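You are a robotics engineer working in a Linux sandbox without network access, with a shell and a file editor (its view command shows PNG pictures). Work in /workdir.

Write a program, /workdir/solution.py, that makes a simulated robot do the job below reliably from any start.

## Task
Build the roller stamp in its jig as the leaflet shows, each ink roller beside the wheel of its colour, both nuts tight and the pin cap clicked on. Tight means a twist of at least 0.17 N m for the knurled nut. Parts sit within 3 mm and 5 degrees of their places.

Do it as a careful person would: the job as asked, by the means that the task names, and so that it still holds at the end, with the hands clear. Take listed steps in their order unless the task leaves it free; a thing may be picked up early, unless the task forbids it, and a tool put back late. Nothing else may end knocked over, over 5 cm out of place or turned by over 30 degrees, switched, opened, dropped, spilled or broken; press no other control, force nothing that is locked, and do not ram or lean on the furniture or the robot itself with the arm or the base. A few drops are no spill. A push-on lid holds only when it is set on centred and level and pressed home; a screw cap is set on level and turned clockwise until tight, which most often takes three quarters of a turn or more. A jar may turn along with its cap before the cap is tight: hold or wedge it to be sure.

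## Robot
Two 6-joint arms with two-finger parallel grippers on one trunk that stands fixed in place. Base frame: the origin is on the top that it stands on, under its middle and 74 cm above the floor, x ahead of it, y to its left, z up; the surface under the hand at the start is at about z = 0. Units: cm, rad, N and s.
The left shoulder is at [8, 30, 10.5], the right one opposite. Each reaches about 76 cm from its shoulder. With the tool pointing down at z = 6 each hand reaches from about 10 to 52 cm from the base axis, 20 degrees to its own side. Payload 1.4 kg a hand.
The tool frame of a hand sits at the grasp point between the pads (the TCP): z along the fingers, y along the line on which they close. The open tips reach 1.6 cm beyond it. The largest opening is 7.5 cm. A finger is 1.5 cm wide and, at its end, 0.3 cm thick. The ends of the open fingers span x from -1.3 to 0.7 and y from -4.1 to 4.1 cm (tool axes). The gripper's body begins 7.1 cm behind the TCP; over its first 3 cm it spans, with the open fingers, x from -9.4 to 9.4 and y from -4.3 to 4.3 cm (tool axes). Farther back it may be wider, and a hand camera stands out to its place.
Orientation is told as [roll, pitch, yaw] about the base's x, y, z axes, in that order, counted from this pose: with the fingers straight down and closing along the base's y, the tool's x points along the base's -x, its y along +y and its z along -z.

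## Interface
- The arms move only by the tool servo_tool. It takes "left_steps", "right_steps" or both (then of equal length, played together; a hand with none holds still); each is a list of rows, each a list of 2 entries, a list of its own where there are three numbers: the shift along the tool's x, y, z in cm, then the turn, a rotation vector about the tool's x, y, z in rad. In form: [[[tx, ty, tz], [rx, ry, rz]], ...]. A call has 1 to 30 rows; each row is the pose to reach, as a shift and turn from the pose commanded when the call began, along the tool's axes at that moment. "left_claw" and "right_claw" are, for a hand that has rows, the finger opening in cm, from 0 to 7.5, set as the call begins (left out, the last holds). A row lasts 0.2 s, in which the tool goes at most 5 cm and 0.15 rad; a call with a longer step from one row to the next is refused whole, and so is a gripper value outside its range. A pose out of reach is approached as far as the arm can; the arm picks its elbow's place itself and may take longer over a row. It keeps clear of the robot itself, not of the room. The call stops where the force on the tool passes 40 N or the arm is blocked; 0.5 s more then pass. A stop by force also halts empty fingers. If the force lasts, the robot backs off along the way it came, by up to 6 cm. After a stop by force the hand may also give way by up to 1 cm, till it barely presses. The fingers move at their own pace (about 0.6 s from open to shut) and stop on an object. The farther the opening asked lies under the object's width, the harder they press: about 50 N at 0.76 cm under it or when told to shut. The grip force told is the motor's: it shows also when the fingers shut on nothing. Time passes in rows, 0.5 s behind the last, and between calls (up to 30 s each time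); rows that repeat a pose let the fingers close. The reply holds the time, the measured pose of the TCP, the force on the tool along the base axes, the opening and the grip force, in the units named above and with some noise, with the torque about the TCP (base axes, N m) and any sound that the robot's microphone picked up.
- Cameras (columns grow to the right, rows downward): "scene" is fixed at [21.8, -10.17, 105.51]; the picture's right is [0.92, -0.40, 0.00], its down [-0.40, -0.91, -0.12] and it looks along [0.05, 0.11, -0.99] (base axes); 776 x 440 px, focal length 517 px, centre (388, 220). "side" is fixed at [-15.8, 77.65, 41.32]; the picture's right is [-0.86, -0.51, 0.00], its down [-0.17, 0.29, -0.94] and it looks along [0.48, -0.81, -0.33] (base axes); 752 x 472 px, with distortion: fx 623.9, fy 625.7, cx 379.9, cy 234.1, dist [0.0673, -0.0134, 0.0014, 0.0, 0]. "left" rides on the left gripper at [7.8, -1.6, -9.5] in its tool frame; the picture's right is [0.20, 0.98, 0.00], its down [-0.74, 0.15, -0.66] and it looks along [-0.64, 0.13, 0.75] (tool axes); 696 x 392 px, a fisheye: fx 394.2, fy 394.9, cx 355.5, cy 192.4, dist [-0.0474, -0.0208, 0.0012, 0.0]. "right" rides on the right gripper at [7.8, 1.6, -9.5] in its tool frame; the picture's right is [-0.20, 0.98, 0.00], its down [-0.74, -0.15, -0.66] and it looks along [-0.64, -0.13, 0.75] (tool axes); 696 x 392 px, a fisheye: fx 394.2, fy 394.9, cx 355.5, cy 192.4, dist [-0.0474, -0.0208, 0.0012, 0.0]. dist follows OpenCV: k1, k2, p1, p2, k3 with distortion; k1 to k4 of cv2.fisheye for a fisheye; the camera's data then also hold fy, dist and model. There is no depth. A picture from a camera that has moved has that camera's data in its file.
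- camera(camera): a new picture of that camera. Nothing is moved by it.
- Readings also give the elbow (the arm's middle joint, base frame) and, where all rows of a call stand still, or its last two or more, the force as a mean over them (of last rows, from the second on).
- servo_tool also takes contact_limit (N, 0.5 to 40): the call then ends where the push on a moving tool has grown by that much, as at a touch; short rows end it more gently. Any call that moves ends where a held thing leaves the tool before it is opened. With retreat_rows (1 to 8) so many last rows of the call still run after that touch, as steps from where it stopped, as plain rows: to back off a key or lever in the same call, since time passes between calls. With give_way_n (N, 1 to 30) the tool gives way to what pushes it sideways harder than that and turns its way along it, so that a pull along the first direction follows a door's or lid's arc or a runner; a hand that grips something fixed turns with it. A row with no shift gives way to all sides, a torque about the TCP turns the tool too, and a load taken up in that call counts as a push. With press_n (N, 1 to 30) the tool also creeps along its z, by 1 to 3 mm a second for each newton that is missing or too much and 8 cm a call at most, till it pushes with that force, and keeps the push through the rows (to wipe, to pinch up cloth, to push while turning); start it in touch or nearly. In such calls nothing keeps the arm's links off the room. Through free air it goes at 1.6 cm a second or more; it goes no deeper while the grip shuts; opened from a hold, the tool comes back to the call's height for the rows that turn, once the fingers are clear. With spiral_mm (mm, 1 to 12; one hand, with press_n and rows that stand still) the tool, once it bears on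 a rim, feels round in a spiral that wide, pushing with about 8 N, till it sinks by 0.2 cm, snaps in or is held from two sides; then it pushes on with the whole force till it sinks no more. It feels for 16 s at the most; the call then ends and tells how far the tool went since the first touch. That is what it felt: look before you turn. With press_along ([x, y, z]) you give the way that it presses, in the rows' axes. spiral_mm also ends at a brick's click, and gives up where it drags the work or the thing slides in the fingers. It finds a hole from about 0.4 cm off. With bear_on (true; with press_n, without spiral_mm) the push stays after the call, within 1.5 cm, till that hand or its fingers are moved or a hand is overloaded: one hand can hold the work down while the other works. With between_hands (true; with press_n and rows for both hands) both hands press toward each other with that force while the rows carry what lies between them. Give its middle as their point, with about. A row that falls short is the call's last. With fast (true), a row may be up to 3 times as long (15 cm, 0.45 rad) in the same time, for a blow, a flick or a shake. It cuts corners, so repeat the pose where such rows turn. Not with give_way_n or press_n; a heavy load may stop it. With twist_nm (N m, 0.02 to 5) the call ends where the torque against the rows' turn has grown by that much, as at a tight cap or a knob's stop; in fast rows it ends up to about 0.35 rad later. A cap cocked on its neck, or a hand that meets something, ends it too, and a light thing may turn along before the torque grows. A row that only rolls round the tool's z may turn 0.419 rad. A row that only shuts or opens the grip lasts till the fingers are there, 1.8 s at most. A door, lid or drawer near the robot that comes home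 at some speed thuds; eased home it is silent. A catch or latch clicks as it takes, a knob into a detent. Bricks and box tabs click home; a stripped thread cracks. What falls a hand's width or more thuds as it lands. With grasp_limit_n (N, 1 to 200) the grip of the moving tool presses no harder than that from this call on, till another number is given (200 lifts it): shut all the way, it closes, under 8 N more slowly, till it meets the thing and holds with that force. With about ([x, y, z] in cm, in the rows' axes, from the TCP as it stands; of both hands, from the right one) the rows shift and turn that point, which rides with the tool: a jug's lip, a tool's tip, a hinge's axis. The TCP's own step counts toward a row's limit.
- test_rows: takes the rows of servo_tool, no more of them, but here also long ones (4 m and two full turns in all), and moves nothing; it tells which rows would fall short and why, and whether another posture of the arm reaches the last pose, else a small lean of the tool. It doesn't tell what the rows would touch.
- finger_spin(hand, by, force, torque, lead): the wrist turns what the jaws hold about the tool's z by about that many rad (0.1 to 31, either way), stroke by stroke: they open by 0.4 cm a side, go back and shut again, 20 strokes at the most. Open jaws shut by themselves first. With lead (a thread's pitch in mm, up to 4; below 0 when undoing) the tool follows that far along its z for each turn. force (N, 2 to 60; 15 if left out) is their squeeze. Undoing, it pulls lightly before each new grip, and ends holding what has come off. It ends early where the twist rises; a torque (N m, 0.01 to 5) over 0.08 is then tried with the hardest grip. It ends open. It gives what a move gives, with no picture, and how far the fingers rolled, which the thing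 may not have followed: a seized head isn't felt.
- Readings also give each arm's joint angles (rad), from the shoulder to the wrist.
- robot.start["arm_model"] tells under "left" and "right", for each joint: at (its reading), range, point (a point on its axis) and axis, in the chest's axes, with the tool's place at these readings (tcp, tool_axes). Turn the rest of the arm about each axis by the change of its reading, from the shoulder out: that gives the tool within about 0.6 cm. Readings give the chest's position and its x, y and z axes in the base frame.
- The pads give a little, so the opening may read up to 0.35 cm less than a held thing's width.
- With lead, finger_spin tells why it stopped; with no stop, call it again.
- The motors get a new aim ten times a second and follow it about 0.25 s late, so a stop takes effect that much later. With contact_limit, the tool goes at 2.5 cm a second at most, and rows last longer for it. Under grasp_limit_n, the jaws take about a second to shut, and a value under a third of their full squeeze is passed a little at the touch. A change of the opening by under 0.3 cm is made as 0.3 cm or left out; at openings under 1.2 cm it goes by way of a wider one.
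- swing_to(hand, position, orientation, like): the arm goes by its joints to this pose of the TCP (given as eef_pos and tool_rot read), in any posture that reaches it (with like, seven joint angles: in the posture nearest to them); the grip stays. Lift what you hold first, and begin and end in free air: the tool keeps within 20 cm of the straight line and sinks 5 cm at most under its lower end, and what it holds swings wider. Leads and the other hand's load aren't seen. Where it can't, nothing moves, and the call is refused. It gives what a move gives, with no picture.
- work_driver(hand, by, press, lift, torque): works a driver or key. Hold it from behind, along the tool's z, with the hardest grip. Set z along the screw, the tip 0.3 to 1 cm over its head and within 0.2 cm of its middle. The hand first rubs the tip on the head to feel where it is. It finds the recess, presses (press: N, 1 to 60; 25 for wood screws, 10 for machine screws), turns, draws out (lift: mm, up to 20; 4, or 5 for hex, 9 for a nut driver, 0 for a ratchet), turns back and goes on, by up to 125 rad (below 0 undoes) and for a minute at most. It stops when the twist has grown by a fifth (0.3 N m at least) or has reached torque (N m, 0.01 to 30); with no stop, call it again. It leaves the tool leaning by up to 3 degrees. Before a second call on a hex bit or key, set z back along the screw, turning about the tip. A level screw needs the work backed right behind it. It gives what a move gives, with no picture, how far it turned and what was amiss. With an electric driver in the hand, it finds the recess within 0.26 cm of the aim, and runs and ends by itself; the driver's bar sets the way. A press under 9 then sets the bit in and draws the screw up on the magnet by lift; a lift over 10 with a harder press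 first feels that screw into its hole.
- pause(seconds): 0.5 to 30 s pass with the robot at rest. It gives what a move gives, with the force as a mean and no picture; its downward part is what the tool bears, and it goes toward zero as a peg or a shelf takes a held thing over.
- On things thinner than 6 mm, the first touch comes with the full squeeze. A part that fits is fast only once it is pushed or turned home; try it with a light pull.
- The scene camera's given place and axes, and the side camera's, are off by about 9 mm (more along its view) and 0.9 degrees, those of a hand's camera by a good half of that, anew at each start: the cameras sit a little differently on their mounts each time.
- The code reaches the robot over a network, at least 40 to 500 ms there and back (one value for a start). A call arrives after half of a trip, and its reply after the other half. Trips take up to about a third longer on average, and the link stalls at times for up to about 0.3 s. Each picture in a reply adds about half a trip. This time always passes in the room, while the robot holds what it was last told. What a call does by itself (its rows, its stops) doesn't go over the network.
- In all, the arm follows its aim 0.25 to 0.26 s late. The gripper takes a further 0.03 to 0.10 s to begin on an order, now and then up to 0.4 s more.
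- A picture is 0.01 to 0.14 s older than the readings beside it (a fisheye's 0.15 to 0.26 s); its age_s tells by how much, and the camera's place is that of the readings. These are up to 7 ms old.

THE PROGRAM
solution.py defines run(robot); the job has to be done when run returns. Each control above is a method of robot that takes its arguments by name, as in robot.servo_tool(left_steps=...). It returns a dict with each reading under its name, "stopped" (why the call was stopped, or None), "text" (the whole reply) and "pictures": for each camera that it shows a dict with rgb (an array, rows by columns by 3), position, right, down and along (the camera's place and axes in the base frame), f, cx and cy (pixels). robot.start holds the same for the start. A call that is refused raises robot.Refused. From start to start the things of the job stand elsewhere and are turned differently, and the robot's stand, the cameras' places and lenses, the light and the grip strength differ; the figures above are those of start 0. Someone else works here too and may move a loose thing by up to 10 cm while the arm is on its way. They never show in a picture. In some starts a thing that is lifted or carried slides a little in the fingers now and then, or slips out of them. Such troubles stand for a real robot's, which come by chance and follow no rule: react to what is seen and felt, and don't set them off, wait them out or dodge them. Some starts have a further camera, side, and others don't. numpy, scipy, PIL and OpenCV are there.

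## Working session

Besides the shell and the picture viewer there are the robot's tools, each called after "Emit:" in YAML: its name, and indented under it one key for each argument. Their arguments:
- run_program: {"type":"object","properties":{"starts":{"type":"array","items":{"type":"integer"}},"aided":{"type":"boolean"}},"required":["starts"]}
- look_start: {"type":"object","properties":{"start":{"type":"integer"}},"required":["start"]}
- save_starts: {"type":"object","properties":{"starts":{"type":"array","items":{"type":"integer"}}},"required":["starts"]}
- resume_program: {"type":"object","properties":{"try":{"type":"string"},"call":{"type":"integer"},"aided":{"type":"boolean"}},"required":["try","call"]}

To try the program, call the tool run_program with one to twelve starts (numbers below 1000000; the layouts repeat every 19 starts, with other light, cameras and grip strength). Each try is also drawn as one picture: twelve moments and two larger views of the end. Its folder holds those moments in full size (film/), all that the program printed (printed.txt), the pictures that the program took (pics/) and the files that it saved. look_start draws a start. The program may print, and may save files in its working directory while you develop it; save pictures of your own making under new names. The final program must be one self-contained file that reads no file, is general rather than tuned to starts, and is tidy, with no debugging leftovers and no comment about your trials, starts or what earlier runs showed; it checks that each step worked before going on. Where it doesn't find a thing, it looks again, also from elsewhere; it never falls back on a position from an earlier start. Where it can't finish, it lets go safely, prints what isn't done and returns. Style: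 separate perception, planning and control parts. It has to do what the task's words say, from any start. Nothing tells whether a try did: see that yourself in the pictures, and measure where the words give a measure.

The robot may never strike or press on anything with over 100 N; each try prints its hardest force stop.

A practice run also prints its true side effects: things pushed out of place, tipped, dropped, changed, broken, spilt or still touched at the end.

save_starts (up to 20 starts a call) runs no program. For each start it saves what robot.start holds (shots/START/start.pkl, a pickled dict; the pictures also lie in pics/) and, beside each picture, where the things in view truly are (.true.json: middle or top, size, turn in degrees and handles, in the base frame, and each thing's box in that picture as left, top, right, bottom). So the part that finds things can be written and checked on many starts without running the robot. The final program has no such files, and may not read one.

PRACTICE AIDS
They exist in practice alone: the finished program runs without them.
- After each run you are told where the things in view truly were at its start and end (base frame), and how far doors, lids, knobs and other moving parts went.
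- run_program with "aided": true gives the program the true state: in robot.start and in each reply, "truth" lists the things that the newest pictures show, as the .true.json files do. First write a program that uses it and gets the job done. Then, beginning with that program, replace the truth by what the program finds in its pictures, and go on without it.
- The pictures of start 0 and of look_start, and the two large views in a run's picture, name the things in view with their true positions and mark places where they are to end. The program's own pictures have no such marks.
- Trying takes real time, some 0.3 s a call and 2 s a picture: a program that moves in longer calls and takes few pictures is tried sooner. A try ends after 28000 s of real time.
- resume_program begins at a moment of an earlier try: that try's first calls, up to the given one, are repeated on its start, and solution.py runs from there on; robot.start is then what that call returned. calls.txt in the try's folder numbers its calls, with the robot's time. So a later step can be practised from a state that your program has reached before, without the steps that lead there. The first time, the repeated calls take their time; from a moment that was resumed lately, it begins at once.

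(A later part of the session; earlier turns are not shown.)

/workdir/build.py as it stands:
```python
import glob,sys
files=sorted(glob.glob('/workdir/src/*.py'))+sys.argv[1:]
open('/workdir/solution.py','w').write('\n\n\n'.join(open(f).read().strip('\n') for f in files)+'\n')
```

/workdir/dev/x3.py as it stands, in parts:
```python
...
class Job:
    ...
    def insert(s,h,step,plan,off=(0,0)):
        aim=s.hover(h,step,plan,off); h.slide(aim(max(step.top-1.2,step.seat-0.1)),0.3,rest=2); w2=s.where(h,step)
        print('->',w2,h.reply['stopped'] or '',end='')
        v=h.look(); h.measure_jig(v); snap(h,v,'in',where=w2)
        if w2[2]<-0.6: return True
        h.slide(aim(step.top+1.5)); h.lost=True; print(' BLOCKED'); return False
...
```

Emit:
run_program:
  starts: [8,27,46,65]

```text
start 8: the program ran to its end; ended at 176 s after 66 calls; force stops 0; side effects: none; picture: runs/036_start8/film.png
truly, at the start (base frame, cm): red picture wheel middle [18.7, -0.4, 0.6], turned -58.0 degrees; red ink roller middle [26.9, -25.8, 1.0], turned -138.0 degrees; yellow picture wheel middle [37.9, 14.8, 0.6], turned -86.0 degrees; spacer ring middle [10.8, -10.3, 0.4], turned -65.0 degrees; yellow ink roller middle [38.3, -23.6, 1.0], turned 83.0 degrees; green picture wheel middle [20.2, 13.5, 0.6], turned 71.0 degrees; spacer ring middle [10.7, -0.5, 0.4], turned -67.0 degrees; green ink roller middle [35.5, -16.7, 1.0], turned -83.0 degrees; blue picture wheel middle [35.1, 26.2, 0.6], turned -88.0 degrees; spacer ring middle [5.7, -18.1, 0.4], turned 26.0 degrees; blue ink roller middle [17.0, -14.3, 1.0], turned 122.0 degrees; purple picture wheel middle [15.5, 23.7, 0.6], turned 22.0 degrees; spacer ring middle [12.0, -5.1, 0.4],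 turned -18.0 degrees; purple ink roller middle [24.9, -17.2, 1.0], turned 75.0 degrees; wooden grip middle [41.6, -33.2, 4.8], turned 25.0 degrees; side plate middle [39.0, 2.0, 1.3], turned -90.0 degrees
truly, at the end (base frame, cm): red picture wheel middle [18.7, -0.4, 0.6], turned -58.0 degrees; red ink roller middle [26.9, -25.8, 1.0], turned -138.0 degrees; yellow picture wheel middle [37.9, 14.8, 0.6], turned -86.0 degrees; spacer ring middle [10.8, -10.3, 0.4], turned -65.0 degrees; yellow ink roller middle [38.3, -23.6, 1.0], turned 83.0 degrees; green picture wheel middle [20.2, 13.5, 0.6], turned 71.0 degrees; spacer ring middle [10.7, -0.5, 0.4], turned -67.0 degrees; green ink roller middle [35.5, -16.7, 1.0], turned -83.0 degrees; blue picture wheel middle [35.1, 26.2, 0.6], turned -88.0 degrees; spacer ring middle [28.9, 4.3, 2.3], turned 124.0 degrees; blue ink roller middle [17.0, -14.3, 1.0], turned 122.0 degrees; purple picture wheel middle [15.5, 23.7, 0.6], turned 22.0 degrees; spacer ring middle [12.0, -5.1, 0.4], turned -18.0 degrees; purple ink roller middle [24.9, -17.2, 1.0], turned 75.0 degrees; wooden grip middle [41.6, -33.2, 4.8], turned 25.0 degrees; side plate middle [39.0, 2.0, 1.3], turned -90.0 degrees
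66 The stamp is built.

start 27: the program ran to its end; ended at 187 s after 79 calls; force stops 0; side effects: none; picture: runs/036_start27/film.png
truly, at the start (base frame, cm): red picture wheel middle [18.7, -0.4, 0.6], turned -58.0 degrees; red ink roller middle [26.9, -25.8, 1.0], turned -138.0 degrees; yellow picture wheel middle [37.9, 14.8, 0.6], turned -86.0 degrees; spacer ring middle [10.8, -10.3, 0.4], turned -65.0 degrees; yellow ink roller middle [38.3, -23.6, 1.0], turned 83.0 degrees; green picture wheel middle [20.2, 13.5, 0.6], turned 71.0 degrees; spacer ring middle [10.7, -0.5, 0.4], turned -67.0 degrees; green ink roller middle [35.5, -16.7, 1.0], turned -83.0 degrees; blue picture wheel middle [35.1, 26.2, 0.6], turned -88.0 degrees; spacer ring middle [5.7, -18.1, 0.4], turned 26.0 degrees; blue ink roller middle [17.0, -14.3, 1.0], turned 122.0 degrees; purple picture wheel middle [15.5, 23.7, 0.6], turned 22.0 degrees; spacer ring middle [12.0, -5.1, 0.4], turned -18.0 degrees; purple ink roller middle [24.9, -17.2, 1.0], turned 75.0 degrees; wooden grip middle [41.6, -33.2, 4.8], turned 25.0 degrees; side plate middle [39.0, 2.0, 1.3], turned -90.0 degrees
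truly, at the end (base frame, cm): red picture wheel middle [18.7, -0.4, 0.6], turned -58.0 degrees; red ink roller middle [26.9, -25.8, 1.0], turned -138.0 degrees; yellow picture wheel middle [37.9, 14.8, 0.6], turned -86.0 degrees; spacer ring middle [10.8, -10.3, 0.4], turned -65.0 degrees; yellow ink roller middle [38.3, -23.6, 1.0], turned 83.0 degrees; green picture wheel middle [20.2, 13.5, 0.6], turned 71.0 degrees; spacer ring middle [10.7, -0.5, 0.4], turned -67.0 degrees; green ink roller middle [35.5, -16.7, 1.0], turned -83.0 degrees; blue picture wheel middle [35.1, 26.2, 0.6], turned -88.0 degrees; spacer ring middle [29.0, 4.3, 2.3], turned 124.0 degrees; blue ink roller middle [17.0, -14.3, 1.0], turned 122.0 degrees; purple picture wheel middle [15.5, 23.7, 0.6], turned 22.0 degrees; spacer ring middle [12.0, -5.1, 0.4], turned -18.0 degrees; purple ink roller middle [24.9, -17.2, 1.0], turned 75.0 degrees; wooden grip middle [41.6, -33.2, 4.8], turned 25.0 degrees; side plate middle [39.0, 2.0, 1.3], turned -90.0 degrees
79 The stamp is built.

start 46: the program ran to its end; ended at 198 s after 67 calls; force stops 0; side effects: none; picture: runs/036_start46/film.png
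truly, at the start (base frame, cm): red picture wheel middle [18.7, -0.4, 0.6], turned -58.0 degrees; red ink roller middle [26.9, -25.8, 1.0], turned -138.0 degrees; yellow picture wheel middle [37.9, 14.8, 0.6], turned -86.0 degrees; spacer ring middle [10.8, -10.3, 0.4], turned -65.0 degrees; yellow ink roller middle [38.3, -23.6, 1.0], turned 83.0 degrees; green picture wheel middle [20.2, 13.5, 0.6], turned 71.0 degrees; spacer ring middle [10.7, -0.5, 0.4], turned -67.0 degrees; green ink roller middle [35.5, -16.7, 1.0], turned -83.0 degrees; blue picture wheel middle [35.1, 26.2, 0.6], turned -88.0 degrees; spacer ring middle [5.7, -18.1, 0.4], turned 26.0 degrees; blue ink roller middle [17.0, -14.3, 1.0], turned 122.0 degrees; purple picture wheel middle [15.5, 23.7, 0.6], turned 22.0 degrees; spacer ring middle [12.0, -5.1, 0.4], turned -18.0 degrees; purple ink roller middle [24.9, -17.2, 1.0], turned 75.0 degrees; wooden grip middle [41.6, -33.2, 4.8], turned 25.0 degrees; side plate middle [39.0, 2.0, 1.3], turned -90.0 degrees
truly, at the end (base frame, cm): red picture wheel middle [18.7, -0.4, 0.6], turned -58.0 degrees; red ink roller middle [26.9, -25.8, 1.0], turned -138.0 degrees; yellow picture wheel middle [37.9, 14.8, 0.6], turned -86.0 degrees; spacer ring middle [10.8, -10.3, 0.4], turned -65.0 degrees; yellow ink roller middle [38.3, -23.6, 1.0], turned 83.0 degrees; green picture wheel middle [20.2, 13.5, 0.6], turned 71.0 degrees; spacer ring middle [10.7, -0.5, 0.4], turned -67.0 degrees; green ink roller middle [35.5, -16.7, 1.0], turned -83.0 degrees; blue picture wheel middle [35.1, 26.2, 0.6], turned -88.0 degrees; spacer ring middle [28.9, 4.2, 2.3], turned 122.0 degrees; blue ink roller middle [17.0, -14.3, 1.0], turned 122.0 degrees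; purple picture wheel middle [15.5, 23.7, 0.6], turned 22.0 degrees; spacer ring middle [12.0, -5.1, 0.4], turned -18.0 degrees; purple ink roller middle [24.9, -17.2, 1.0], turned 75.0 degrees; wooden grip middle [41.6, -33.2, 4.8], turned 25.0 degrees; side plate middle [39.0, 2.0, 1.3], turned -90.0 degrees
67 The stamp is built.

start 65: the program ran to its end; ended at 167 s after 64 calls; force stops 0; side effects: none; picture: runs/036_start65/film.png
truly, at the start (base frame, cm): red picture wheel middle [18.7, -0.4, 0.6], turned -58.0 degrees; red ink roller middle [26.9, -25.8, 1.0], turned -138.0 degrees; yellow picture wheel middle [37.9, 14.8, 0.6], turned -86.0 degrees; spacer ring middle [10.8, -10.3, 0.4], turned -65.0 degrees; yellow ink roller middle [38.3, -23.6, 1.0], turned 83.0 degrees; green picture wheel middle [20.2, 13.5, 0.6], turned 71.0 degrees; spacer ring middle [10.7, -0.5, 0.4], turned -67.0 degrees; green ink roller middle [35.5, -16.7, 1.0], turned -83.0 degrees; blue picture wheel middle [35.1, 26.2, 0.6], turned -88.0 degrees; spacer ring middle [5.7, -18.1, 0.4], turned 26.0 degrees; blue ink roller middle [17.0, -14.3, 1.0], turned 122.0 degrees; purple picture wheel middle [15.5, 23.7, 0.6], turned 22.0 degrees; spacer ring middle [12.0, -5.1, 0.4], turned -18.0 degrees; purple ink roller middle [24.9, -17.2, 1.0], turned 75.0 degrees; wooden grip middle [41.6, -33.2, 4.8], turned 25.0 degrees; side plate middle [39.0, 2.0, 1.3], turned -90.0 degrees
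truly, at the end (base frame, cm): red picture wheel middle [18.7, -0.4, 0.6], turned -58.0 degrees; red ink roller middle [26.9, -25.8, 1.0], turned -138.0 degrees; yellow picture wheel middle [37.9, 14.8, 0.6], turned -86.0 degrees; spacer ring middle [10.8, -10.3, 0.4], turned -65.0 degrees; yellow ink roller middle [38.3, -23.6, 1.0], turned 83.0 degrees; green picture wheel middle [20.2, 13.5, 0.6], turned 71.0 degrees; spacer ring middle [10.7, -0.5, 0.4], turned -67.0 degrees; green ink roller middle [35.5, -16.7, 1.0], turned -83.0 degrees; blue picture wheel middle [35.1, 26.2, 0.6], turned -88.0 degrees; spacer ring middle [29.0, 4.4, 2.3], turned 109.0 degrees; blue ink roller middle [17.0, -14.3, 1.0], turned 122.0 degrees; purple picture wheel middle [15.5, 23.7, 0.6], turned 22.0 degrees; spacer ring middle [12.0, -5.1, 0.4], turned -18.0 degrees; purple ink roller middle [24.9, -17.2, 1.0], turned 75.0 degrees; wooden grip middle [41.6, -33.2, 4.8], turned 25.0 degrees; side plate middle [39.0, 2.0, 1.3], turned -90.0 degrees
64 The stamp is built.
```

```bash
cd /workdir; for s in 8 27 46 65; do echo == $s; grep -E "take|held|part |land|!!|hover" runs/036_start$s/lines.txt | cut -c1-130; done; python build.py dev/wrap.py
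```

```text
== 8
  34    94 take spacer right tilt -0.45 yaw 1.22 [  5.93 -18.21] score 0.87 cost 17.77
  38   116     part 1.00/56 x2 0 
  41   122     part 1.00/65 x2 0 
  44   128     slide take err [-0.03 -0.04  0.16] z 1.84
  49   136     slide take err [0.08 0.24 0.  ] z 4.68
  50   136     held shift [-0.01 -0.01  0.02] turn [ 0. -0.  0.] w 1.97
  53   145     held shift [ 0.01 -0.01  0.02] turn [ 0. -0. -0.] w 1.94
  57   152     hover [0.05 0.02 0.32] beside (0, 0, 0) release 0.00
  66   176 !! The stamp is built.
== 27
  34    91 take spacer right tilt -0.45 yaw 1.22 [  5.74 -18.05] score 0.87 cost 16.61
  38   114     part 1.00/55 x2 0 
  41   119     part 1.00/62 x2 0 
  44   124     slide take err [-0.08  0.15  0.15] z 1.84
  49   132     slide take err [ 0.18  0.34 -0.09] z 4.59
  50   132     held shift [-0.03 -0.01 -0.02] turn [ 0. -0. -0.] w 1.98
  52   140     land hover err [-0.13  0.11 -0.49]
  53   140     held shift [-0.   -0.    0.01] turn [ 0. -0.  0.] w 1.96
  59   149     hover [0.13 0.1  0.49] beside (0, 0, 0) release 0.00
  64   155     held shift [-0.01  0.   -0.01] turn [-0. -0. -0.] w 1.96
  70   164     hover [-0.06  0.04  0.43] beside (0, 0, 0) release 0.00
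  79   187 !! The stamp is built.
== 46
  34    97 take spacer right tilt -0.45 yaw 1.22 [  5.83 -18.35] score 0.86 cost 20.79
  38   135     part 1.00/59 x2 0 
  41   140     part 1.00/69 x2 0 
  44   146     slide take err [-0.09 -0.12  0.09] z 1.77
  48   154     slide take err [ 0.07  0.12 -0.06] z 4.62
  49   154     held shift [-0.08 -0.02 -0.04] turn [ 0.   -0.01 -0.  ] w 1.94
  52   163     held shift [ 0.01 -0.01  0.01] turn [ 0. -0.  0.] w 1.94
  58   173     hover [-0.05  0.    0.33] beside (0, 0, 0) release 0.00
  67   198 !! The stamp is built.
== 65
  34    89 take spacer right tilt -0.60 yaw 1.22 [  5.62 -17.95] score 0.88 cost 15.95
  38   114     part 1.00/53 x2 0 
  41   119     part 1.00/61 x2 0 
  42   122     slide take err [-0.08 -0.    0.18] z 1.80
  47   129     slide take err [ 0.13  0.13 -0.02] z 4.60
  48   129     held shift [0.44 0.01 0.19] turn [-0.    0.01 -0.  ] w 1.76
  51   138     held shift [ 0.01  0.   -0.01] turn [-0. -0.  0.] w 1.76
  55   144     hover [-0.01  0.03  0.25] beside (0, 0, 0) release 0.00
  64   167 !! The stamp is built.
```

Emit:
run_program:
  starts: [22,34,35,37,24,29,32,20,30,84,19,36]

```text
start 22: the program ran to its end; ended at 1813 s after 958 calls; force stops 0; side effects: none; picture: runs/037_start22/film.png
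truly, at the start (base frame, cm): red picture wheel middle [23.1, 6.8, 0.6], turned -33.0 degrees; red ink roller middle [20.7, -20.5, 1.0], turned -92.0 degrees; yellow picture wheel middle [43.9, 19.2, 0.6], turned -94.0 degrees; spacer ring middle [22.3, -6.0, 0.4], turned 150.0 degrees; yellow ink roller middle [29.9, -24.9, 1.0], turned 25.0 degrees; green picture wheel middle [12.3, 15.4, 0.6], turned 171.0 degrees; spacer ring middle [22.5, 21.5, 0.4], turned -90.0 degrees; green ink roller middle [35.4, -13.9, 1.0], turned -109.0 degrees; blue picture wheel middle [40.0, 27.1, 0.6], turned 19.0 degrees; spacer ring middle [31.6, 34.8, 0.4], turned -103.0 degrees; blue ink roller middle [16.1, -3.9, 1.0], turned -53.0 degrees; purple picture wheel middle [31.6, 25.8, 0.6], turned -112.0 degrees; spacer ring middle [38.9, -26.0, 0.4], turned 164.0 degrees; purple ink roller middle [26.2, -1.7, 1.0], turned 81.0 degrees; wooden grip middle [26.8, -18.9, 4.8], turned 143.0 degrees; side plate middle [44.0, 7.0, 1.3], turned -90.0 degrees
truly, at the end (base frame, cm): red picture wheel middle [34.1, 9.3, 2.5], turned -60.0 degrees; red ink roller middle [34.0, 5.7, 2.6], turned 16.0 degrees; yellow picture wheel middle [34.1, 9.3, 4.4], turned 143.0 degrees; spacer ring middle [34.1, 9.3, 3.5], turned 148.0 degrees; yellow ink roller middle [34.1, 5.6, 4.5], turned 82.0 degrees; green picture wheel middle [34.1, 9.3, 6.3], turned 110.0 degrees; green ink roller middle [34.1, 5.7, 6.4], turned -109.0 degrees; blue picture wheel middle [34.1, 9.3, 8.2], turned -61.0 degrees; spacer ring middle [34.1, 9.3, 5.4], turned -134.0 degrees; blue ink roller middle [34.1, 5.7, 8.3], turned -74.0 degrees; purple picture wheel middle [34.1, 9.3, 10.1], turned -175.0 degrees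; spacer ring middle [34.1, 9.3, 9.1], turned 179.0 degrees; purple ink roller middle [34.1, 5.7, 10.2], turned 79.0 degrees; wooden grip middle [33.9, -3.2, 6.4], turned 161.0 degrees; side plate middle [34.0, 3.1, 11.3], turned -91.0 degrees; knurled nut middle [34.1, 9.3, 12.2], turned 77.0 degrees
218 mounting the blue wheel: the blue wheel is not where it was seen
958 The stamp is built.

start 34: the program ran to its end; ended at 1763 s after 921 calls; force stops 0; side effects: none; picture: runs/037_start34/film.png
truly, at the start (base frame, cm): red picture wheel middle [23.0, 14.5, 0.6], turned -114.0 degrees; red ink roller middle [27.7, -23.9, 1.0], turned -59.0 degrees; yellow picture wheel middle [38.0, 21.1, 0.6], turned -112.0 degrees; spacer ring middle [20.2, -12.3, 0.4], turned -88.0 degrees; yellow ink roller middle [38.0, -22.2, 1.0], turned -4.0 degrees; green picture wheel middle [27.4, 27.6, 0.6], turned -3.0 degrees; spacer ring middle [16.7, -7.7, 0.4], turned -169.0 degrees; green ink roller middle [38.0, -13.9, 1.0], turned 85.0 degrees; blue picture wheel middle [38.5, 31.8, 0.6], turned -8.0 degrees; spacer ring middle [19.3, 0.5, 0.4], turned 107.0 degrees; blue ink roller middle [7.8, -3.4, 1.0], turned 110.0 degrees; purple picture wheel middle [17.1, 27.5, 0.6], turned 99.0 degrees; spacer ring middle [26.4, -3.1, 0.4], turned -86.0 degrees; purple ink roller middle [30.0, -13.1, 1.0], turned -163.0 degrees; wooden grip middle [45.1, -22.3, 4.8], turned 8.0 degrees; side plate middle [44.0, 7.0, 1.3], turned -90.0 degrees
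truly, at the end (base frame, cm): red picture wheel middle [34.1, 9.2, 2.5], turned 47.0 degrees; red ink roller middle [34.1, 5.5, 2.6], turned 71.0 degrees; yellow picture wheel middle [34.1, 9.2, 4.4], turned -113.0 degrees; spacer ring middle [34.0, 9.2, 7.2], turned -50.0 degrees; yellow ink roller middle [34.1, 5.6, 4.5], turned 60.0 degrees; green picture wheel middle [34.0, 9.2, 6.3], turned 86.0 degrees; spacer ring middle [34.0, 9.2, 9.1], turned -140.0 degrees; green ink roller middle [34.1, 5.5, 6.4], turned 93.0 degrees; blue picture wheel middle [34.0, 9.2, 8.2], turned -35.0 degrees; spacer ring middle [34.0, 9.2, 5.4], turned 154.0 degrees; blue ink roller middle [34.1, 5.6, 8.3], turned 44.0 degrees; purple picture wheel middle [34.0, 9.2, 10.1], turned 123.0 degrees; spacer ring middle [34.1, 9.3, 3.5], turned 150.0 degrees; purple ink roller middle [34.1, 5.6, 10.2], turned 143.0 degrees; wooden grip middle [33.9, -3.4, 6.4], turned 32.0 degrees; side plate middle [34.0, 3.0, 11.2], turned -91.0 degrees
921 The stamp is built.

start 35: the program ran to its end; ended at 2289 s after 1154 calls; force stops 0; side effects: none; picture: runs/037_start35/film.png
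truly, at the start (base frame, cm): red picture wheel middle [21.5, 17.3, 0.6], turned -12.0 degrees; red ink roller middle [28.4, -21.2, 1.0], turned 77.0 degrees; yellow picture wheel middle [36.6, 26.1, 0.6], turned -88.0 degrees; spacer ring middle [43.5, 17.8, 0.4], turned -150.0 degrees; yellow ink roller middle [36.4, -18.6, 1.0], turned 33.0 degrees; green picture wheel middle [15.5, 27.0, 0.6], turned 36.0 degrees; spacer ring middle [18.2, 4.8, 0.4], turned -159.0 degrees; green ink roller middle [38.6, -13.6, 1.0], turned -91.0 degrees; blue picture wheel middle [45.9, 24.8, 0.6], turned 128.0 degrees; spacer ring middle [33.6, -27.9, 0.4], turned 55.0 degrees; blue ink roller middle [11.4, -3.5, 1.0], turned 13.0 degrees; purple picture wheel middle [35.6, 34.3, 0.6], turned 140.0 degrees; spacer ring middle [11.9, -9.9, 0.4], turned -1.0 degrees; purple ink roller middle [22.9, -2.7, 1.0], turned -70.0 degrees; wooden grip middle [32.4, -34.0, 4.8], turned 112.0 degrees; side plate middle [44.0, 7.0, 1.3], turned -90.0 degrees
truly, at the end (base frame, cm): red picture wheel middle [34.1, 9.2, 2.5], turned 108.0 degrees; red ink roller middle [34.1, 5.5, 2.6], turned -150.0 degrees; yellow picture wheel middle [34.1, 9.2, 4.4], turned -129.0 degrees; spacer ring middle [34.1, 9.2, 5.4], turned -140.0 degrees; yellow ink roller middle [34.0, 5.5, 4.5], turned 64.0 degrees; green picture wheel middle [34.1, 9.2, 6.3], turned 116.0 degrees; spacer ring middle [34.1, 9.2, 7.2], turned -101.0 degrees; green ink roller middle [34.1, 5.5, 6.4], turned 9.0 degrees; blue picture wheel middle [34.1, 9.2, 8.2], turned 56.0 degrees; spacer ring middle [34.1, 9.2, 9.1], turned -159.0 degrees; blue ink roller middle [34.1, 5.5, 8.3], turned 1.0 degrees; purple picture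 wheel middle [34.1, 9.2, 10.1], turned 54.0 degrees; spacer ring middle [34.1, 9.2, 3.5], turned 96.0 degrees; purple ink roller middle [34.1, 5.5, 10.2], turned -106.0 degrees; wooden grip middle [34.0, -3.3, 6.4], turned -149.0 degrees; side plate middle [34.0, 3.0, 11.2], turned -91.0 degrees
1154 The stamp is built.

start 37: the program ran to its end; ended at 1766 s after 979 calls; force stops 0; side effects: none; picture: runs/037_start37/film.png
truly, at the start (base frame, cm): red picture wheel middle [22.1, 34.7, 0.6], turned -126.0 degrees; red ink roller middle [34.7, 12.5, 1.0], turned 81.0 degrees; yellow picture wheel middle [36.5, 48.4, 0.6], turned 116.0 degrees; spacer ring middle [39.7, 65.3, 0.4], turned -16.0 degrees; yellow ink roller middle [30.7, 6.0, 1.0], turned -82.0 degrees; green picture wheel middle [24.1, 43.1, 0.6], turned 17.0 degrees; spacer ring middle [43.5, 23.1, 0.4], turned -162.0 degrees; green ink roller middle [45.2, 17.9, 1.0], turned 157.0 degrees; blue picture wheel middle [46.4, 65.4, 0.6], turned -123.0 degrees; spacer ring middle [18.6, 22.8, 0.4], turned -152.0 degrees; blue ink roller middle [14.4, 12.6, 1.0], turned -82.0 degrees; purple picture wheel middle [25.9, 51.3, 0.6], turned -115.0 degrees; spacer ring middle [13.4, 58.8, 0.4], turned -128.0 degrees; purple ink roller middle [24.6, 21.2, 1.0], turned 106.0 degrees; wooden grip middle [56.8, 5.9, 4.8], turned 115.0 degrees; side plate middle [44.0, 37.0, 1.3], turned -90.0 degrees
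truly, at the end (base frame, cm): red picture wheel middle [34.1, 39.3, 2.5], turned -37.0 degrees; red ink roller middle [34.0, 35.6, 2.5], turned -73.0 degrees; yellow picture wheel middle [34.1, 39.3, 4.4], turned 125.0 degrees; spacer ring middle [34.0, 39.3, 7.2], turned -66.0 degrees; yellow ink roller middle [34.1, 35.6, 4.4], turned -33.0 degrees; green picture wheel middle [34.1, 39.3, 6.3], turned 33.0 degrees; spacer ring middle [34.0, 39.3, 9.1], turned 95.0 degrees; green ink roller middle [34.1, 35.6, 6.3], turned -174.0 degrees; blue picture wheel middle [34.0, 39.3, 8.2], turned -103.0 degrees; spacer ring middle [34.0, 39.3, 5.4], turned 66.0 degrees; blue ink roller middle [34.1, 35.6, 8.2], turned -118.0 degrees; purple picture wheel middle [34.0, 39.3, 10.1], turned -161.0 degrees; spacer ring middle [34.1, 39.3, 3.5], turned -3.0 degrees; purple ink roller middle [34.1, 35.6, 10.1], turned 111.0 degrees; wooden grip middle [33.9, 26.8, 6.4], turned 94.0 degrees; side plate middle [34.0, 33.1, 11.2], turned -91.0 degrees
469 mounting the grip: there is no room to take the grip
979 The stamp is built.

start 24: the program ran to its end; ended at 2123 s after 1165 calls; force stops 0; side effects: none; picture: runs/037_start24/film.png
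truly, at the start (base frame, cm): red picture wheel middle [33.5, 20.7, 0.6], turned -79.0 degrees; red ink roller middle [13.8, -13.1, 1.0], turned -134.0 degrees; yellow picture wheel middle [43.3, 20.2, 0.6], turned 44.0 degrees; spacer ring middle [32.5, 30.9, 0.4], turned 177.0 degrees; yellow ink roller middle [46.4, -12.5, 1.0], turned -170.0 degrees; green picture wheel middle [20.7, 8.4, 0.6], turned -86.0 degrees; spacer ring middle [21.5, 30.3, 0.4], turned -46.0 degrees; green ink roller middle [41.3, -12.1, 1.0], turned -85.0 degrees; blue picture wheel middle [40.2, 36.3, 0.6], turned 56.0 degrees; spacer ring middle [38.5, -32.8, 0.4], turned -111.0 degrees; blue ink roller middle [12.2, -4.7, 1.0], turned 97.0 degrees; purple picture wheel middle [20.5, 22.9, 0.6], turned -62.0 degrees; spacer ring middle [25.9, -10.1, 0.4], turned 50.0 degrees; purple ink roller middle [34.3, -22.2, 1.0], turned 106.0 degrees; wooden grip middle [55.0, -26.5, 4.8], turned -166.0 degrees; side plate middle [44.0, 7.0, 1.3], turned -90.0 degrees
truly, at the end (base frame, cm): red picture wheel middle [34.1, 9.2, 2.5], turned -50.0 degrees; red ink roller middle [34.0, 5.4, 2.6], turned -144.0 degrees; yellow picture wheel middle [34.1, 9.2, 4.4], turned 42.0 degrees; spacer ring middle [34.1, 9.2, 7.2], turned 173.0 degrees; yellow ink roller middle [34.0, 5.5, 4.5], turned -80.0 degrees; green picture wheel middle [34.1, 9.2, 6.3], turned -34.0 degrees; spacer ring middle [34.1, 9.2, 3.5], turned -4.0 degrees; green ink roller middle [34.0, 5.5, 6.4], turned -87.0 degrees; blue picture wheel middle [34.1, 9.2, 8.2], turned -130.0 degrees; spacer ring middle [34.1, 9.2, 9.1], turned 33.0 degrees; blue ink roller middle [34.0, 5.5, 8.3], turned 89.0 degrees; purple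 picture wheel middle [34.1, 9.2, 10.1], turned 16.0 degrees; spacer ring middle [34.1, 9.2, 5.4], turned -40.0 degrees; purple ink roller middle [34.0, 5.5, 10.2], turned -120.0 degrees; wooden grip middle [33.9, -3.4, 6.4], turned -81.0 degrees; side plate middle [34.0, 3.0, 11.2], turned -91.0 degrees
597 mounting the grip: the grip does not go onto its rod
624 mounting the grip: the grip has slid to the fingers' edge
1165 The stamp is built.

start 29: the program ran to its end; ended at 2023 s after 983 calls; force stops 0; side effects: none; picture: runs/037_start29/film.png
truly, at the start (base frame, cm): red picture wheel middle [34.8, 24.9, 0.6], turned 100.0 degrees; red ink roller middle [32.2, -22.3, 1.0], turned -25.0 degrees; yellow picture wheel middle [45.0, 27.4, 0.6], turned -88.0 degrees; spacer ring middle [40.7, 17.8, 0.4], turned 179.0 degrees; yellow ink roller middle [25.3, -6.7, 1.0], turned -13.0 degrees; green picture wheel middle [19.7, 25.5, 0.6], turned -102.0 degrees; spacer ring middle [7.4, 0.8, 0.4], turned -116.0 degrees; green ink roller middle [42.0, -4.8, 1.0], turned -76.0 degrees; blue picture wheel middle [45.5, 36.0, 0.6], turned -17.0 degrees; spacer ring middle [14.9, 6.7, 0.4], turned -70.0 degrees; blue ink roller middle [20.4, -8.5, 1.0], turned 3.0 degrees; purple picture wheel middle [32.5, 37.8, 0.6], turned -58.0 degrees; spacer ring middle [30.2, -13.7, 0.4], turned 64.0 degrees; purple ink roller middle [31.2, -6.5, 1.0], turned -47.0 degrees; wooden grip middle [39.5, -10.8, 4.8], turned 150.0 degrees; side plate middle [44.0, 12.0, 1.3], turned -90.0 degrees
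truly, at the end (base frame, cm): red picture wheel middle [34.1, 14.3, 2.5], turned 138.0 degrees; red ink roller middle [34.0, 10.6, 2.6], turned 35.0 degrees; yellow picture wheel middle [34.1, 14.3, 4.4], turned 100.0 degrees; spacer ring middle [34.1, 14.3, 9.1], turned 155.0 degrees; yellow ink roller middle [34.1, 10.6, 4.5], turned -104.0 degrees; green picture wheel middle [34.1, 14.3, 6.3], turned -40.0 degrees; spacer ring middle [34.1, 14.3, 7.2], turned 40.0 degrees; green ink roller middle [34.0, 10.6, 6.4], turned 39.0 degrees; blue picture wheel middle [34.1, 14.3, 8.2], turned -46.0 degrees; spacer ring middle [34.1, 14.3, 3.5], turned 0.0 degrees; blue ink roller middle [34.0, 10.6, 8.3], turned -81.0 degrees; purple picture wheel middle [34.1, 14.3, 10.1], turned 106.0 degrees; purple ink roller middle [34.0, 10.6, 10.2], turned -43.0 degrees; wooden grip middle [33.9, 1.7, 6.4], turned 170.0 degrees; side plate middle [34.0, 8.0, 11.2], turned -91.0 degrees; knurled nut middle [34.1, 14.2, 12.2], turned 149.0 degrees
396 mounting the blue roller: the blue roller is not where it was seen
983 The stamp is built.

start 32: the program ran to its end; ended at 2351 s after 1170 calls; force stops 0; side effects: none; picture: runs/037_start32/film.png
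truly, at the start (base frame, cm): red picture wheel middle [33.8, 41.8, 0.6], turned -97.0 degrees; red ink roller middle [18.1, -2.3, 1.0], turned -145.0 degrees; yellow picture wheel middle [42.9, 41.4, 0.6], turned -72.0 degrees; spacer ring middle [45.8, 35.0, 0.4], turned 179.0 degrees; yellow ink roller middle [37.6, 2.2, 1.0], turned 161.0 degrees; green picture wheel middle [21.2, 24.1, 0.6], turned -61.0 degrees; spacer ring middle [28.2, 3.7, 0.4], turned -47.0 degrees; green ink roller middle [46.2, 9.0, 1.0], turned -74.0 degrees; blue picture wheel middle [34.8, 50.3, 0.6], turned -113.0 degrees; spacer ring middle [26.4, 43.6, 0.4], turned -21.0 degrees; blue ink roller middle [21.3, 3.8, 1.0], turned 21.0 degrees; purple picture wheel middle [13.2, 44.3, 0.6], turned 102.0 degrees; spacer ring middle [33.0, 6.3, 0.4], turned -76.0 degrees; purple ink roller middle [38.1, 7.3, 1.0], turned -91.0 degrees; wooden grip middle [14.0, 12.5, 4.8], turned -55.0 degrees; side plate middle [44.0, 27.0, 1.3], turned -90.0 degrees
truly, at the end (base frame, cm): red picture wheel middle [34.1, 29.2, 2.6], turned -87.0 degrees; red ink roller middle [34.1, 25.5, 2.6], turned 164.0 degrees; yellow picture wheel middle [34.1, 29.2, 4.4], turned -73.0 degrees; spacer ring middle [34.1, 29.2, 9.1], turned 109.0 degrees; yellow ink roller middle [34.0, 25.5, 4.5], turned -147.0 degrees; green picture wheel middle [34.1, 29.2, 6.3], turned -161.0 degrees; spacer ring middle [34.1, 29.2, 7.3], turned -17.0 degrees; green ink roller middle [34.1, 25.5, 6.4], turned -24.0 degrees; blue picture wheel middle [34.1, 29.2, 8.2], turned -141.0 degrees; spacer ring middle [34.1, 29.2, 5.4], turned 47.0 degrees; blue ink roller middle [34.0, 25.5, 8.3], turned -109.0 degrees;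 purple picture wheel middle [34.1, 29.2, 10.1], turned 121.0 degrees; spacer ring middle [34.1, 29.2, 3.5], turned -31.0 degrees; purple ink roller middle [34.1, 25.5, 10.2], turned -49.0 degrees; wooden grip middle [33.9, 16.7, 6.4], turned -34.0 degrees; side plate middle [34.0, 23.0, 11.2], turned -91.0 degrees
343 mounting the red roller: the red roller is not where it was seen
1113 mounting the pin cap: the left hand can't get where it should
1124 mounting the pin cap: the left hand can't get where it should
1170 The stamp is built.

start 20: the program ran to its end; ended at 1870 s after 933 calls; force stops 0; side effects: none; picture: runs/037_start20/film.png
truly, at the start (base frame, cm): red picture wheel middle [21.0, 5.0, 0.6], turned -35.0 degrees; red ink roller middle [21.0, -9.3, 1.0], turned -1.0 degrees; yellow picture wheel middle [46.0, 21.5, 0.6], turned -91.0 degrees; spacer ring middle [20.1, -1.1, 0.4], turned 168.0 degrees; yellow ink roller middle [37.2, -28.1, 1.0], turned 36.0 degrees; green picture wheel middle [19.8, 15.4, 0.6], turned 150.0 degrees; spacer ring middle [38.4, 16.5, 0.4], turned -13.0 degrees; green ink roller middle [38.6, -15.9, 1.0], turned 176.0 degrees; blue picture wheel middle [36.6, 23.5, 0.6], turned 98.0 degrees; spacer ring middle [14.6, -5.9, 0.4], turned 44.0 degrees; blue ink roller middle [36.2, -20.5, 1.0], turned -90.0 degrees; purple picture wheel middle [18.6, 26.5, 0.6], turned 81.0 degrees; spacer ring middle [40.2, -9.5, 0.4], turned 44.0 degrees; purple ink roller middle [32.6, -11.7, 1.0], turned -71.0 degrees; wooden grip middle [28.1, -0.5, 4.8], turned -127.0 degrees; side plate middle [44.0, 7.0, 1.3], turned -90.0 degrees
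truly, at the end (base frame, cm): red picture wheel middle [34.0, 9.2, 2.5], turned 165.0 degrees; red ink roller middle [34.0, 5.5, 2.6], turned -20.0 degrees; yellow picture wheel middle [34.0, 9.2, 4.4], turned 111.0 degrees; spacer ring middle [34.0, 9.2, 7.2], turned 20.0 degrees; yellow ink roller middle [34.0, 5.5, 4.5], turned -180.0 degrees; green picture wheel middle [34.0, 9.2, 6.3], turned -78.0 degrees; spacer ring middle [34.0, 9.2, 5.4], turned -2.0 degrees; green ink roller middle [34.0, 5.5, 6.4], turned -153.0 degrees; blue picture wheel middle [34.0, 9.2, 8.2], turned -71.0 degrees; spacer ring middle [34.1, 9.2, 3.5], turned -113.0 degrees; blue ink roller middle [34.0, 5.5, 8.3], turned 31.0 degrees; purple picture wheel middle [34.0, 9.2, 10.1], turned 136.0 degrees; spacer ring middle [34.0, 9.2, 9.1], turned 98.0 degrees; purple ink roller middle [34.0, 5.5, 10.2], turned -119.0 degrees; wooden grip middle [33.9, -3.3, 6.4], turned -155.0 degrees; side plate middle [34.0, 3.0, 11.3], turned -91.0 degrees
933 The stamp is built.

start 30: the program ran to its end; ended at 2056 s after 1015 calls; force stops 0; side effects: none; picture: runs/037_start30/film.png
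truly, at the start (base frame, cm): red picture wheel middle [40.8, 30.1, 0.6], turned -101.0 degrees; red ink roller middle [44.6, -8.4, 1.0], turned 157.0 degrees; yellow picture wheel middle [46.4, 40.8, 0.6], turned 93.0 degrees; spacer ring middle [16.3, 13.9, 0.4], turned -170.0 degrees; yellow ink roller middle [24.6, -6.3, 1.0], turned -85.0 degrees; green picture wheel middle [21.3, 22.4, 0.6], turned 33.0 degrees; spacer ring middle [46.9, 29.8, 0.4], turned 155.0 degrees; green ink roller middle [40.8, -0.7, 1.0], turned -122.0 degrees; blue picture wheel middle [27.8, 36.4, 0.6], turned -37.0 degrees; spacer ring middle [31.2, -3.8, 0.4], turned -13.0 degrees; blue ink roller middle [10.9, 12.6, 1.0], turned 140.0 degrees; purple picture wheel middle [34.0, 46.0, 0.6], turned 171.0 degrees; spacer ring middle [16.7, -16.1, 0.4], turned -15.0 degrees; purple ink roller middle [22.5, 3.2, 1.0], turned 88.0 degrees; wooden grip middle [29.3, -19.5, 4.8], turned -170.0 degrees; side plate middle [44.0, 17.0, 1.3], turned -90.0 degrees
truly, at the end (base frame, cm): red picture wheel middle [34.0, 19.2, 2.5], turned -33.0 degrees; red ink roller middle [34.0, 15.5, 2.6], turned -146.0 degrees; yellow picture wheel middle [34.1, 19.2, 4.4], turned 69.0 degrees; spacer ring middle [34.1, 19.2, 9.1], turned -44.0 degrees; yellow ink roller middle [34.0, 15.5, 4.5], turned -144.0 degrees; green picture wheel middle [34.1, 19.2, 6.3], turned 136.0 degrees; spacer ring middle [34.1, 19.2, 3.5], turned 155.0 degrees; green ink roller middle [34.0, 15.5, 6.4], turned -111.0 degrees; blue picture wheel middle [34.1, 19.2, 8.2], turned 77.0 degrees; spacer ring middle [34.0, 19.2, 5.4], turned -117.0 degrees; blue ink roller middle [34.0, 15.5, 8.3], turned 90.0 degrees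; purple picture wheel middle [34.0, 19.2, 10.1], turned 146.0 degrees; spacer ring middle [34.1, 19.2, 7.2], turned -78.0 degrees; purple ink roller middle [34.0, 15.6, 10.2], turned 54.0 degrees; wooden grip middle [33.9, 6.7, 6.4], turned -138.0 degrees; side plate middle [34.0, 13.0, 11.3], turned -91.0 degrees
1015 The stamp is built.

start 84: the program ran to its end; ended at 1969 s after 989 calls; force stops 0; side effects: none; picture: runs/037_start84/film.png
truly, at the start (base frame, cm): red picture wheel middle [18.7, -0.4, 0.6], turned -58.0 degrees; red ink roller middle [26.9, -25.8, 1.0], turned -138.0 degrees; yellow picture wheel middle [37.9, 14.8, 0.6], turned -86.0 degrees; spacer ring middle [10.8, -10.3, 0.4], turned -65.0 degrees; yellow ink roller middle [38.3, -23.6, 1.0], turned 83.0 degrees; green picture wheel middle [20.2, 13.5, 0.6], turned 71.0 degrees; spacer ring middle [10.7, -0.5, 0.4], turned -67.0 degrees; green ink roller middle [35.5, -16.7, 1.0], turned -83.0 degrees; blue picture wheel middle [35.1, 26.2, 0.6], turned -88.0 degrees; spacer ring middle [5.7, -18.1, 0.4], turned 26.0 degrees; blue ink roller middle [17.0, -14.3, 1.0], turned 122.0 degrees; purple picture wheel middle [15.5, 23.7, 0.6], turned 22.0 degrees; spacer ring middle [12.0, -5.1, 0.4], turned -18.0 degrees; purple ink roller middle [24.9, -17.2, 1.0], turned 75.0 degrees; wooden grip middle [41.6, -33.2, 4.8], turned 25.0 degrees; side plate middle [39.0, 2.0, 1.3], turned -90.0 degrees
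truly, at the end (base frame, cm): red picture wheel middle [29.0, 4.3, 2.5], turned 151.0 degrees; red ink roller middle [29.0, 0.6, 2.6], turned -122.0 degrees; yellow picture wheel middle [29.0, 4.3, 4.4], turned -93.0 degrees; spacer ring middle [29.0, 4.3, 3.5], turned 19.0 degrees; yellow ink roller middle [29.0, 0.6, 4.5], turned 118.0 degrees; green picture wheel middle [29.1, 4.3, 6.3], turned 166.0 degrees; spacer ring middle [29.1, 4.3, 7.2], turned 67.0 degrees; green ink roller middle [29.0, 0.6, 6.4], turned -47.0 degrees; blue picture wheel middle [29.1, 4.3, 8.2], turned -113.0 degrees; spacer ring middle [29.1, 4.3, 9.1], turned 120.0 degrees; blue ink roller middle [29.0, 0.6, 8.3], turned 107.0 degrees; purple picture wheel middle [29.1, 4.3, 10.1], turned 107.0 degrees; spacer ring middle [29.1, 4.3, 5.4], turned 123.0 degrees; purple ink roller middle [29.0, 0.6, 10.2], turned -155.0 degrees; wooden grip middle [28.9, -8.2, 6.4], turned 73.0 degrees; side plate middle [29.0, -1.9, 11.2], turned -91.0 degrees
275 mounting the purple wheel: the purple wheel is not where it was seen
989 The stamp is built.

start 19: the program ran to its end; ended at 1899 s after 959 calls; force stops 0; side effects: none; picture: runs/037_start19/film.png
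truly, at the start (base frame, cm): red picture wheel middle [20.2, 6.6, 0.6], turned -93.0 degrees; red ink roller middle [26.5, -9.9, 1.0], turned 63.0 degrees; yellow picture wheel middle [42.7, 22.1, 0.6], turned -14.0 degrees; spacer ring middle [15.7, -0.8, 0.4], turned -148.0 degrees; yellow ink roller middle [28.9, -21.0, 1.0], turned -112.0 degrees; green picture wheel middle [19.3, 23.1, 0.6], turned 49.0 degrees; spacer ring middle [46.8, 5.1, 0.4], turned -144.0 degrees; green ink roller middle [47.3, -14.5, 1.0], turned -88.0 degrees; blue picture wheel middle [38.2, 34.7, 0.6], turned -85.0 degrees; spacer ring middle [47.1, 15.7, 0.4], turned 2.0 degrees; blue ink roller middle [14.5, -10.5, 1.0], turned -142.0 degrees; purple picture wheel middle [33.2, 22.6, 0.6], turned -3.0 degrees; spacer ring middle [20.6, -15.1, 0.4], turned -47.0 degrees; purple ink roller middle [28.3, -15.9, 1.0], turned -97.0 degrees; wooden grip middle [54.2, -24.0, 4.8], turned -172.0 degrees; side plate middle [44.0, 7.0, 1.3], turned -90.0 degrees
truly, at the end (base frame, cm): red picture wheel middle [34.1, 9.2, 2.5], turned -56.0 degrees; red ink roller middle [34.0, 5.5, 2.6], turned 68.0 degrees; yellow picture wheel middle [34.1, 9.1, 4.4], turned -25.0 degrees; spacer ring middle [34.1, 9.2, 5.4], turned -90.0 degrees; yellow ink roller middle [34.0, 5.5, 4.5], turned -104.0 degrees; green picture wheel middle [34.1, 9.2, 6.3], turned 124.0 degrees; green ink roller middle [34.0, 5.5, 6.4], turned -29.0 degrees; blue picture wheel middle [34.1, 9.2, 8.2], turned 83.0 degrees; blue ink roller middle [34.0, 5.5, 8.3], turned -151.0 degrees; purple picture wheel middle [34.1, 9.2, 10.1], turned 24.0 degrees; spacer ring middle [34.1, 9.2, 3.5], turned -8.0 degrees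; purple ink roller middle [34.0, 5.5, 10.2], turned -128.0 degrees; wooden grip middle [33.9, -3.3, 6.4], turned -125.0 degrees; side plate middle [34.0, 3.0, 11.2], turned -91.0 degrees; knurled nut middle [34.1, 9.2, 12.2], turned 139.0 degrees; knurled nut middle [33.9, -3.3, 12.2], turned -151.0 degrees
959 The stamp is built.

start 36: the program ran to its end; ended at 2353 s after 1094 calls; force stops 0; side effects: none; picture: runs/037_start36/film.png
truly, at the start (base frame, cm): red picture wheel middle [29.1, 11.4, 0.6], turned 146.0 degrees; red ink roller middle [14.8, -18.6, 1.0], turned -57.0 degrees; yellow picture wheel middle [39.7, 19.3, 0.6], turned 113.0 degrees; spacer ring middle [26.3, -32.9, 0.4], turned 161.0 degrees; yellow ink roller middle [27.4, -27.3, 1.0], turned 51.0 degrees; green picture wheel middle [18.6, 18.4, 0.6], turned 105.0 degrees; spacer ring middle [15.4, -6.5, 0.4], turned -166.0 degrees; green ink roller middle [28.0, -21.5, 1.0], turned -80.0 degrees; blue picture wheel middle [41.6, 28.7, 0.6], turned -37.0 degrees; spacer ring middle [35.4, 10.1, 0.4], turned -18.0 degrees; blue ink roller middle [9.9, -18.4, 1.0], turned -110.0 degrees; purple picture wheel middle [26.8, 26.0, 0.6], turned -164.0 degrees; spacer ring middle [12.1, 1.6, 0.4], turned 127.0 degrees; purple ink roller middle [21.2, -11.4, 1.0], turned -154.0 degrees; wooden grip middle [1.7, -8.8, 4.8], turned 23.0 degrees; side plate middle [39.0, 2.0, 1.3], turned -90.0 degrees
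truly, at the end (base frame, cm): red picture wheel middle [29.1, 4.4, 2.5], turned 139.0 degrees; red ink roller middle [29.1, 0.7, 2.6], turned -97.0 degrees; yellow picture wheel middle [29.1, 4.3, 4.4], turned 104.0 degrees; spacer ring middle [29.1, 4.3, 5.4], turned -56.0 degrees; yellow ink roller middle [29.1, 0.7, 4.5], turned 89.0 degrees; green picture wheel middle [29.1, 4.3, 6.3], turned -163.0 degrees; spacer ring middle [29.1, 4.3, 3.5], turned -109.0 degrees; green ink roller middle [29.1, 0.6, 6.4], turned -70.0 degrees; blue picture wheel middle [29.1, 4.4, 8.2], turned 135.0 degrees; spacer ring middle [29.1, 4.3, 9.1], turned 53.0 degrees; blue ink roller middle [29.1, 0.6, 8.3], turned 103.0 degrees; purple picture wheel middle [29.1, 4.3, 10.1], turned -83.0 degrees; spacer ring middle [29.1, 4.3, 7.2], turned -105.0 degrees; purple ink roller middle [29.1, 0.7, 10.2], turned -156.0 degrees; wooden grip middle [28.9, -8.2, 6.4], turned 53.0 degrees; side plate middle [29.0, -1.9, 11.2], turned -91.0 degrees
270 mounting the spacer: the spacer has slid to the fingers' edge
588 mounting the grip: the grip does not go onto its rod
1094 The stamp is built.
```

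```bash
cd /workdir; cp -r src dev/src_037; cat dev/nudges.sh; for d in runs/037_*; do echo -n "${d#runs/037_} "; awk '/==/{t=$0} /nudge/{n[c++]=$4} /height/{ if(c>0){printf "[%s %s %s h%s] ", n[c-3],n[c-2],n[c-1],$4}; c=0 } /heard/{printf "%s ", $0}' $d/lines.txt | sed 's/ \+/ /g' | cut -c1-330; echo; done; ls runs/037_start22/film | tail -5
```

```text
cat runs/$1/lines.txt | grep -v "slide\|held shift" | awk '{ if ($3=="nudge") printf "%s ", $4; else print "\n"$0 }' | grep -v '^$' | cut -c1-1800
start19 [0.01 0.16 0.30 h0.18] [0.09 0.17 0.29 h0.01] 954 1888 heard snap 

start20 [0.21 0.24 0.48 h0.26] [0.03 0.10 0.29 h0.04] 928 1860 heard snap 

start22 [0.20 0.20 0.28 h0.25] [0.04 0.23 0.28 h-0.01] 953 1802 heard snap 

start24 [0.21 0.21 0.29 h0.18] [0.03 0.14 0.27 h0.01] 1160 2113 heard snap 

start29 [0.22 0.24 0.35 h0.17] [0.24 0.26 0.34 h0.04] 978 2013 heard snap 

start30 [0.19 0.21 0.28 h0.12] [0.18 0.24 0.30 h0.08] 1010 2046 heard snap 

start32 [0.22 0.25 0.47 h0.04] [0.23 0.26 0.32 h-0.04] 1165 2341 heard snap 

start34 [0.22 0.20 0.42 h0.16] [0.15 0.22 0.28 h-0.05] 916 1753 heard snap 

start35 [0.22 0.23 0.41 h0.14] [0.16 0.16 0.27 h0.00] 1149 2279 heard snap 

start36 [0.22 0.21 0.43 h0.17] [0.19 0.24 0.29 h-0.06] 1089 2341 heard snap 

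start37 [0.22 0.22 0.27 h0.15] [0.02 0.20 0.31 h0.27] 974 1758 heard snap 

start84 [0.23 0.22 0.28 h0.18] [0.21 0.21 0.28 h0.02] 984 1958 heard snap 

07_893s.png
08_1001s.png
09_1233s.png
10_1652s.png
11_1813s.png
```

```bash
cd /workdir; cat > dev/ends.py <<'E'
import sys; sys.path.insert(0,'/workdir/dev')
import glob,cv2,numpy as np
ims=[]
for d in sorted(glob.glob(f'/workdir/runs/{sys.argv[1]}_*')):
    f=sorted(glob.glob(d+'/pics/*left.png')+glob.glob(d+'/pics/*right.png'),key=lambda x:int(x.split('/')[-1].split('_')[0]))[-1]
    im=cv2.imread(f)[40:330,200:520].copy(); cv2.putText(im,d.split('start')[1],(5,20),0,0.7,(255,0,255),2); ims.append(im)
while len(ims)%4: ims.append(ims[0]*0)
cv2.imwrite('/tmp/a.png',np.vstack([np.hstack(ims[i:i+4]) for i in range(0,len(ims),4)]))
E
python dev/ends.py 037
```

```text
(no output)
```

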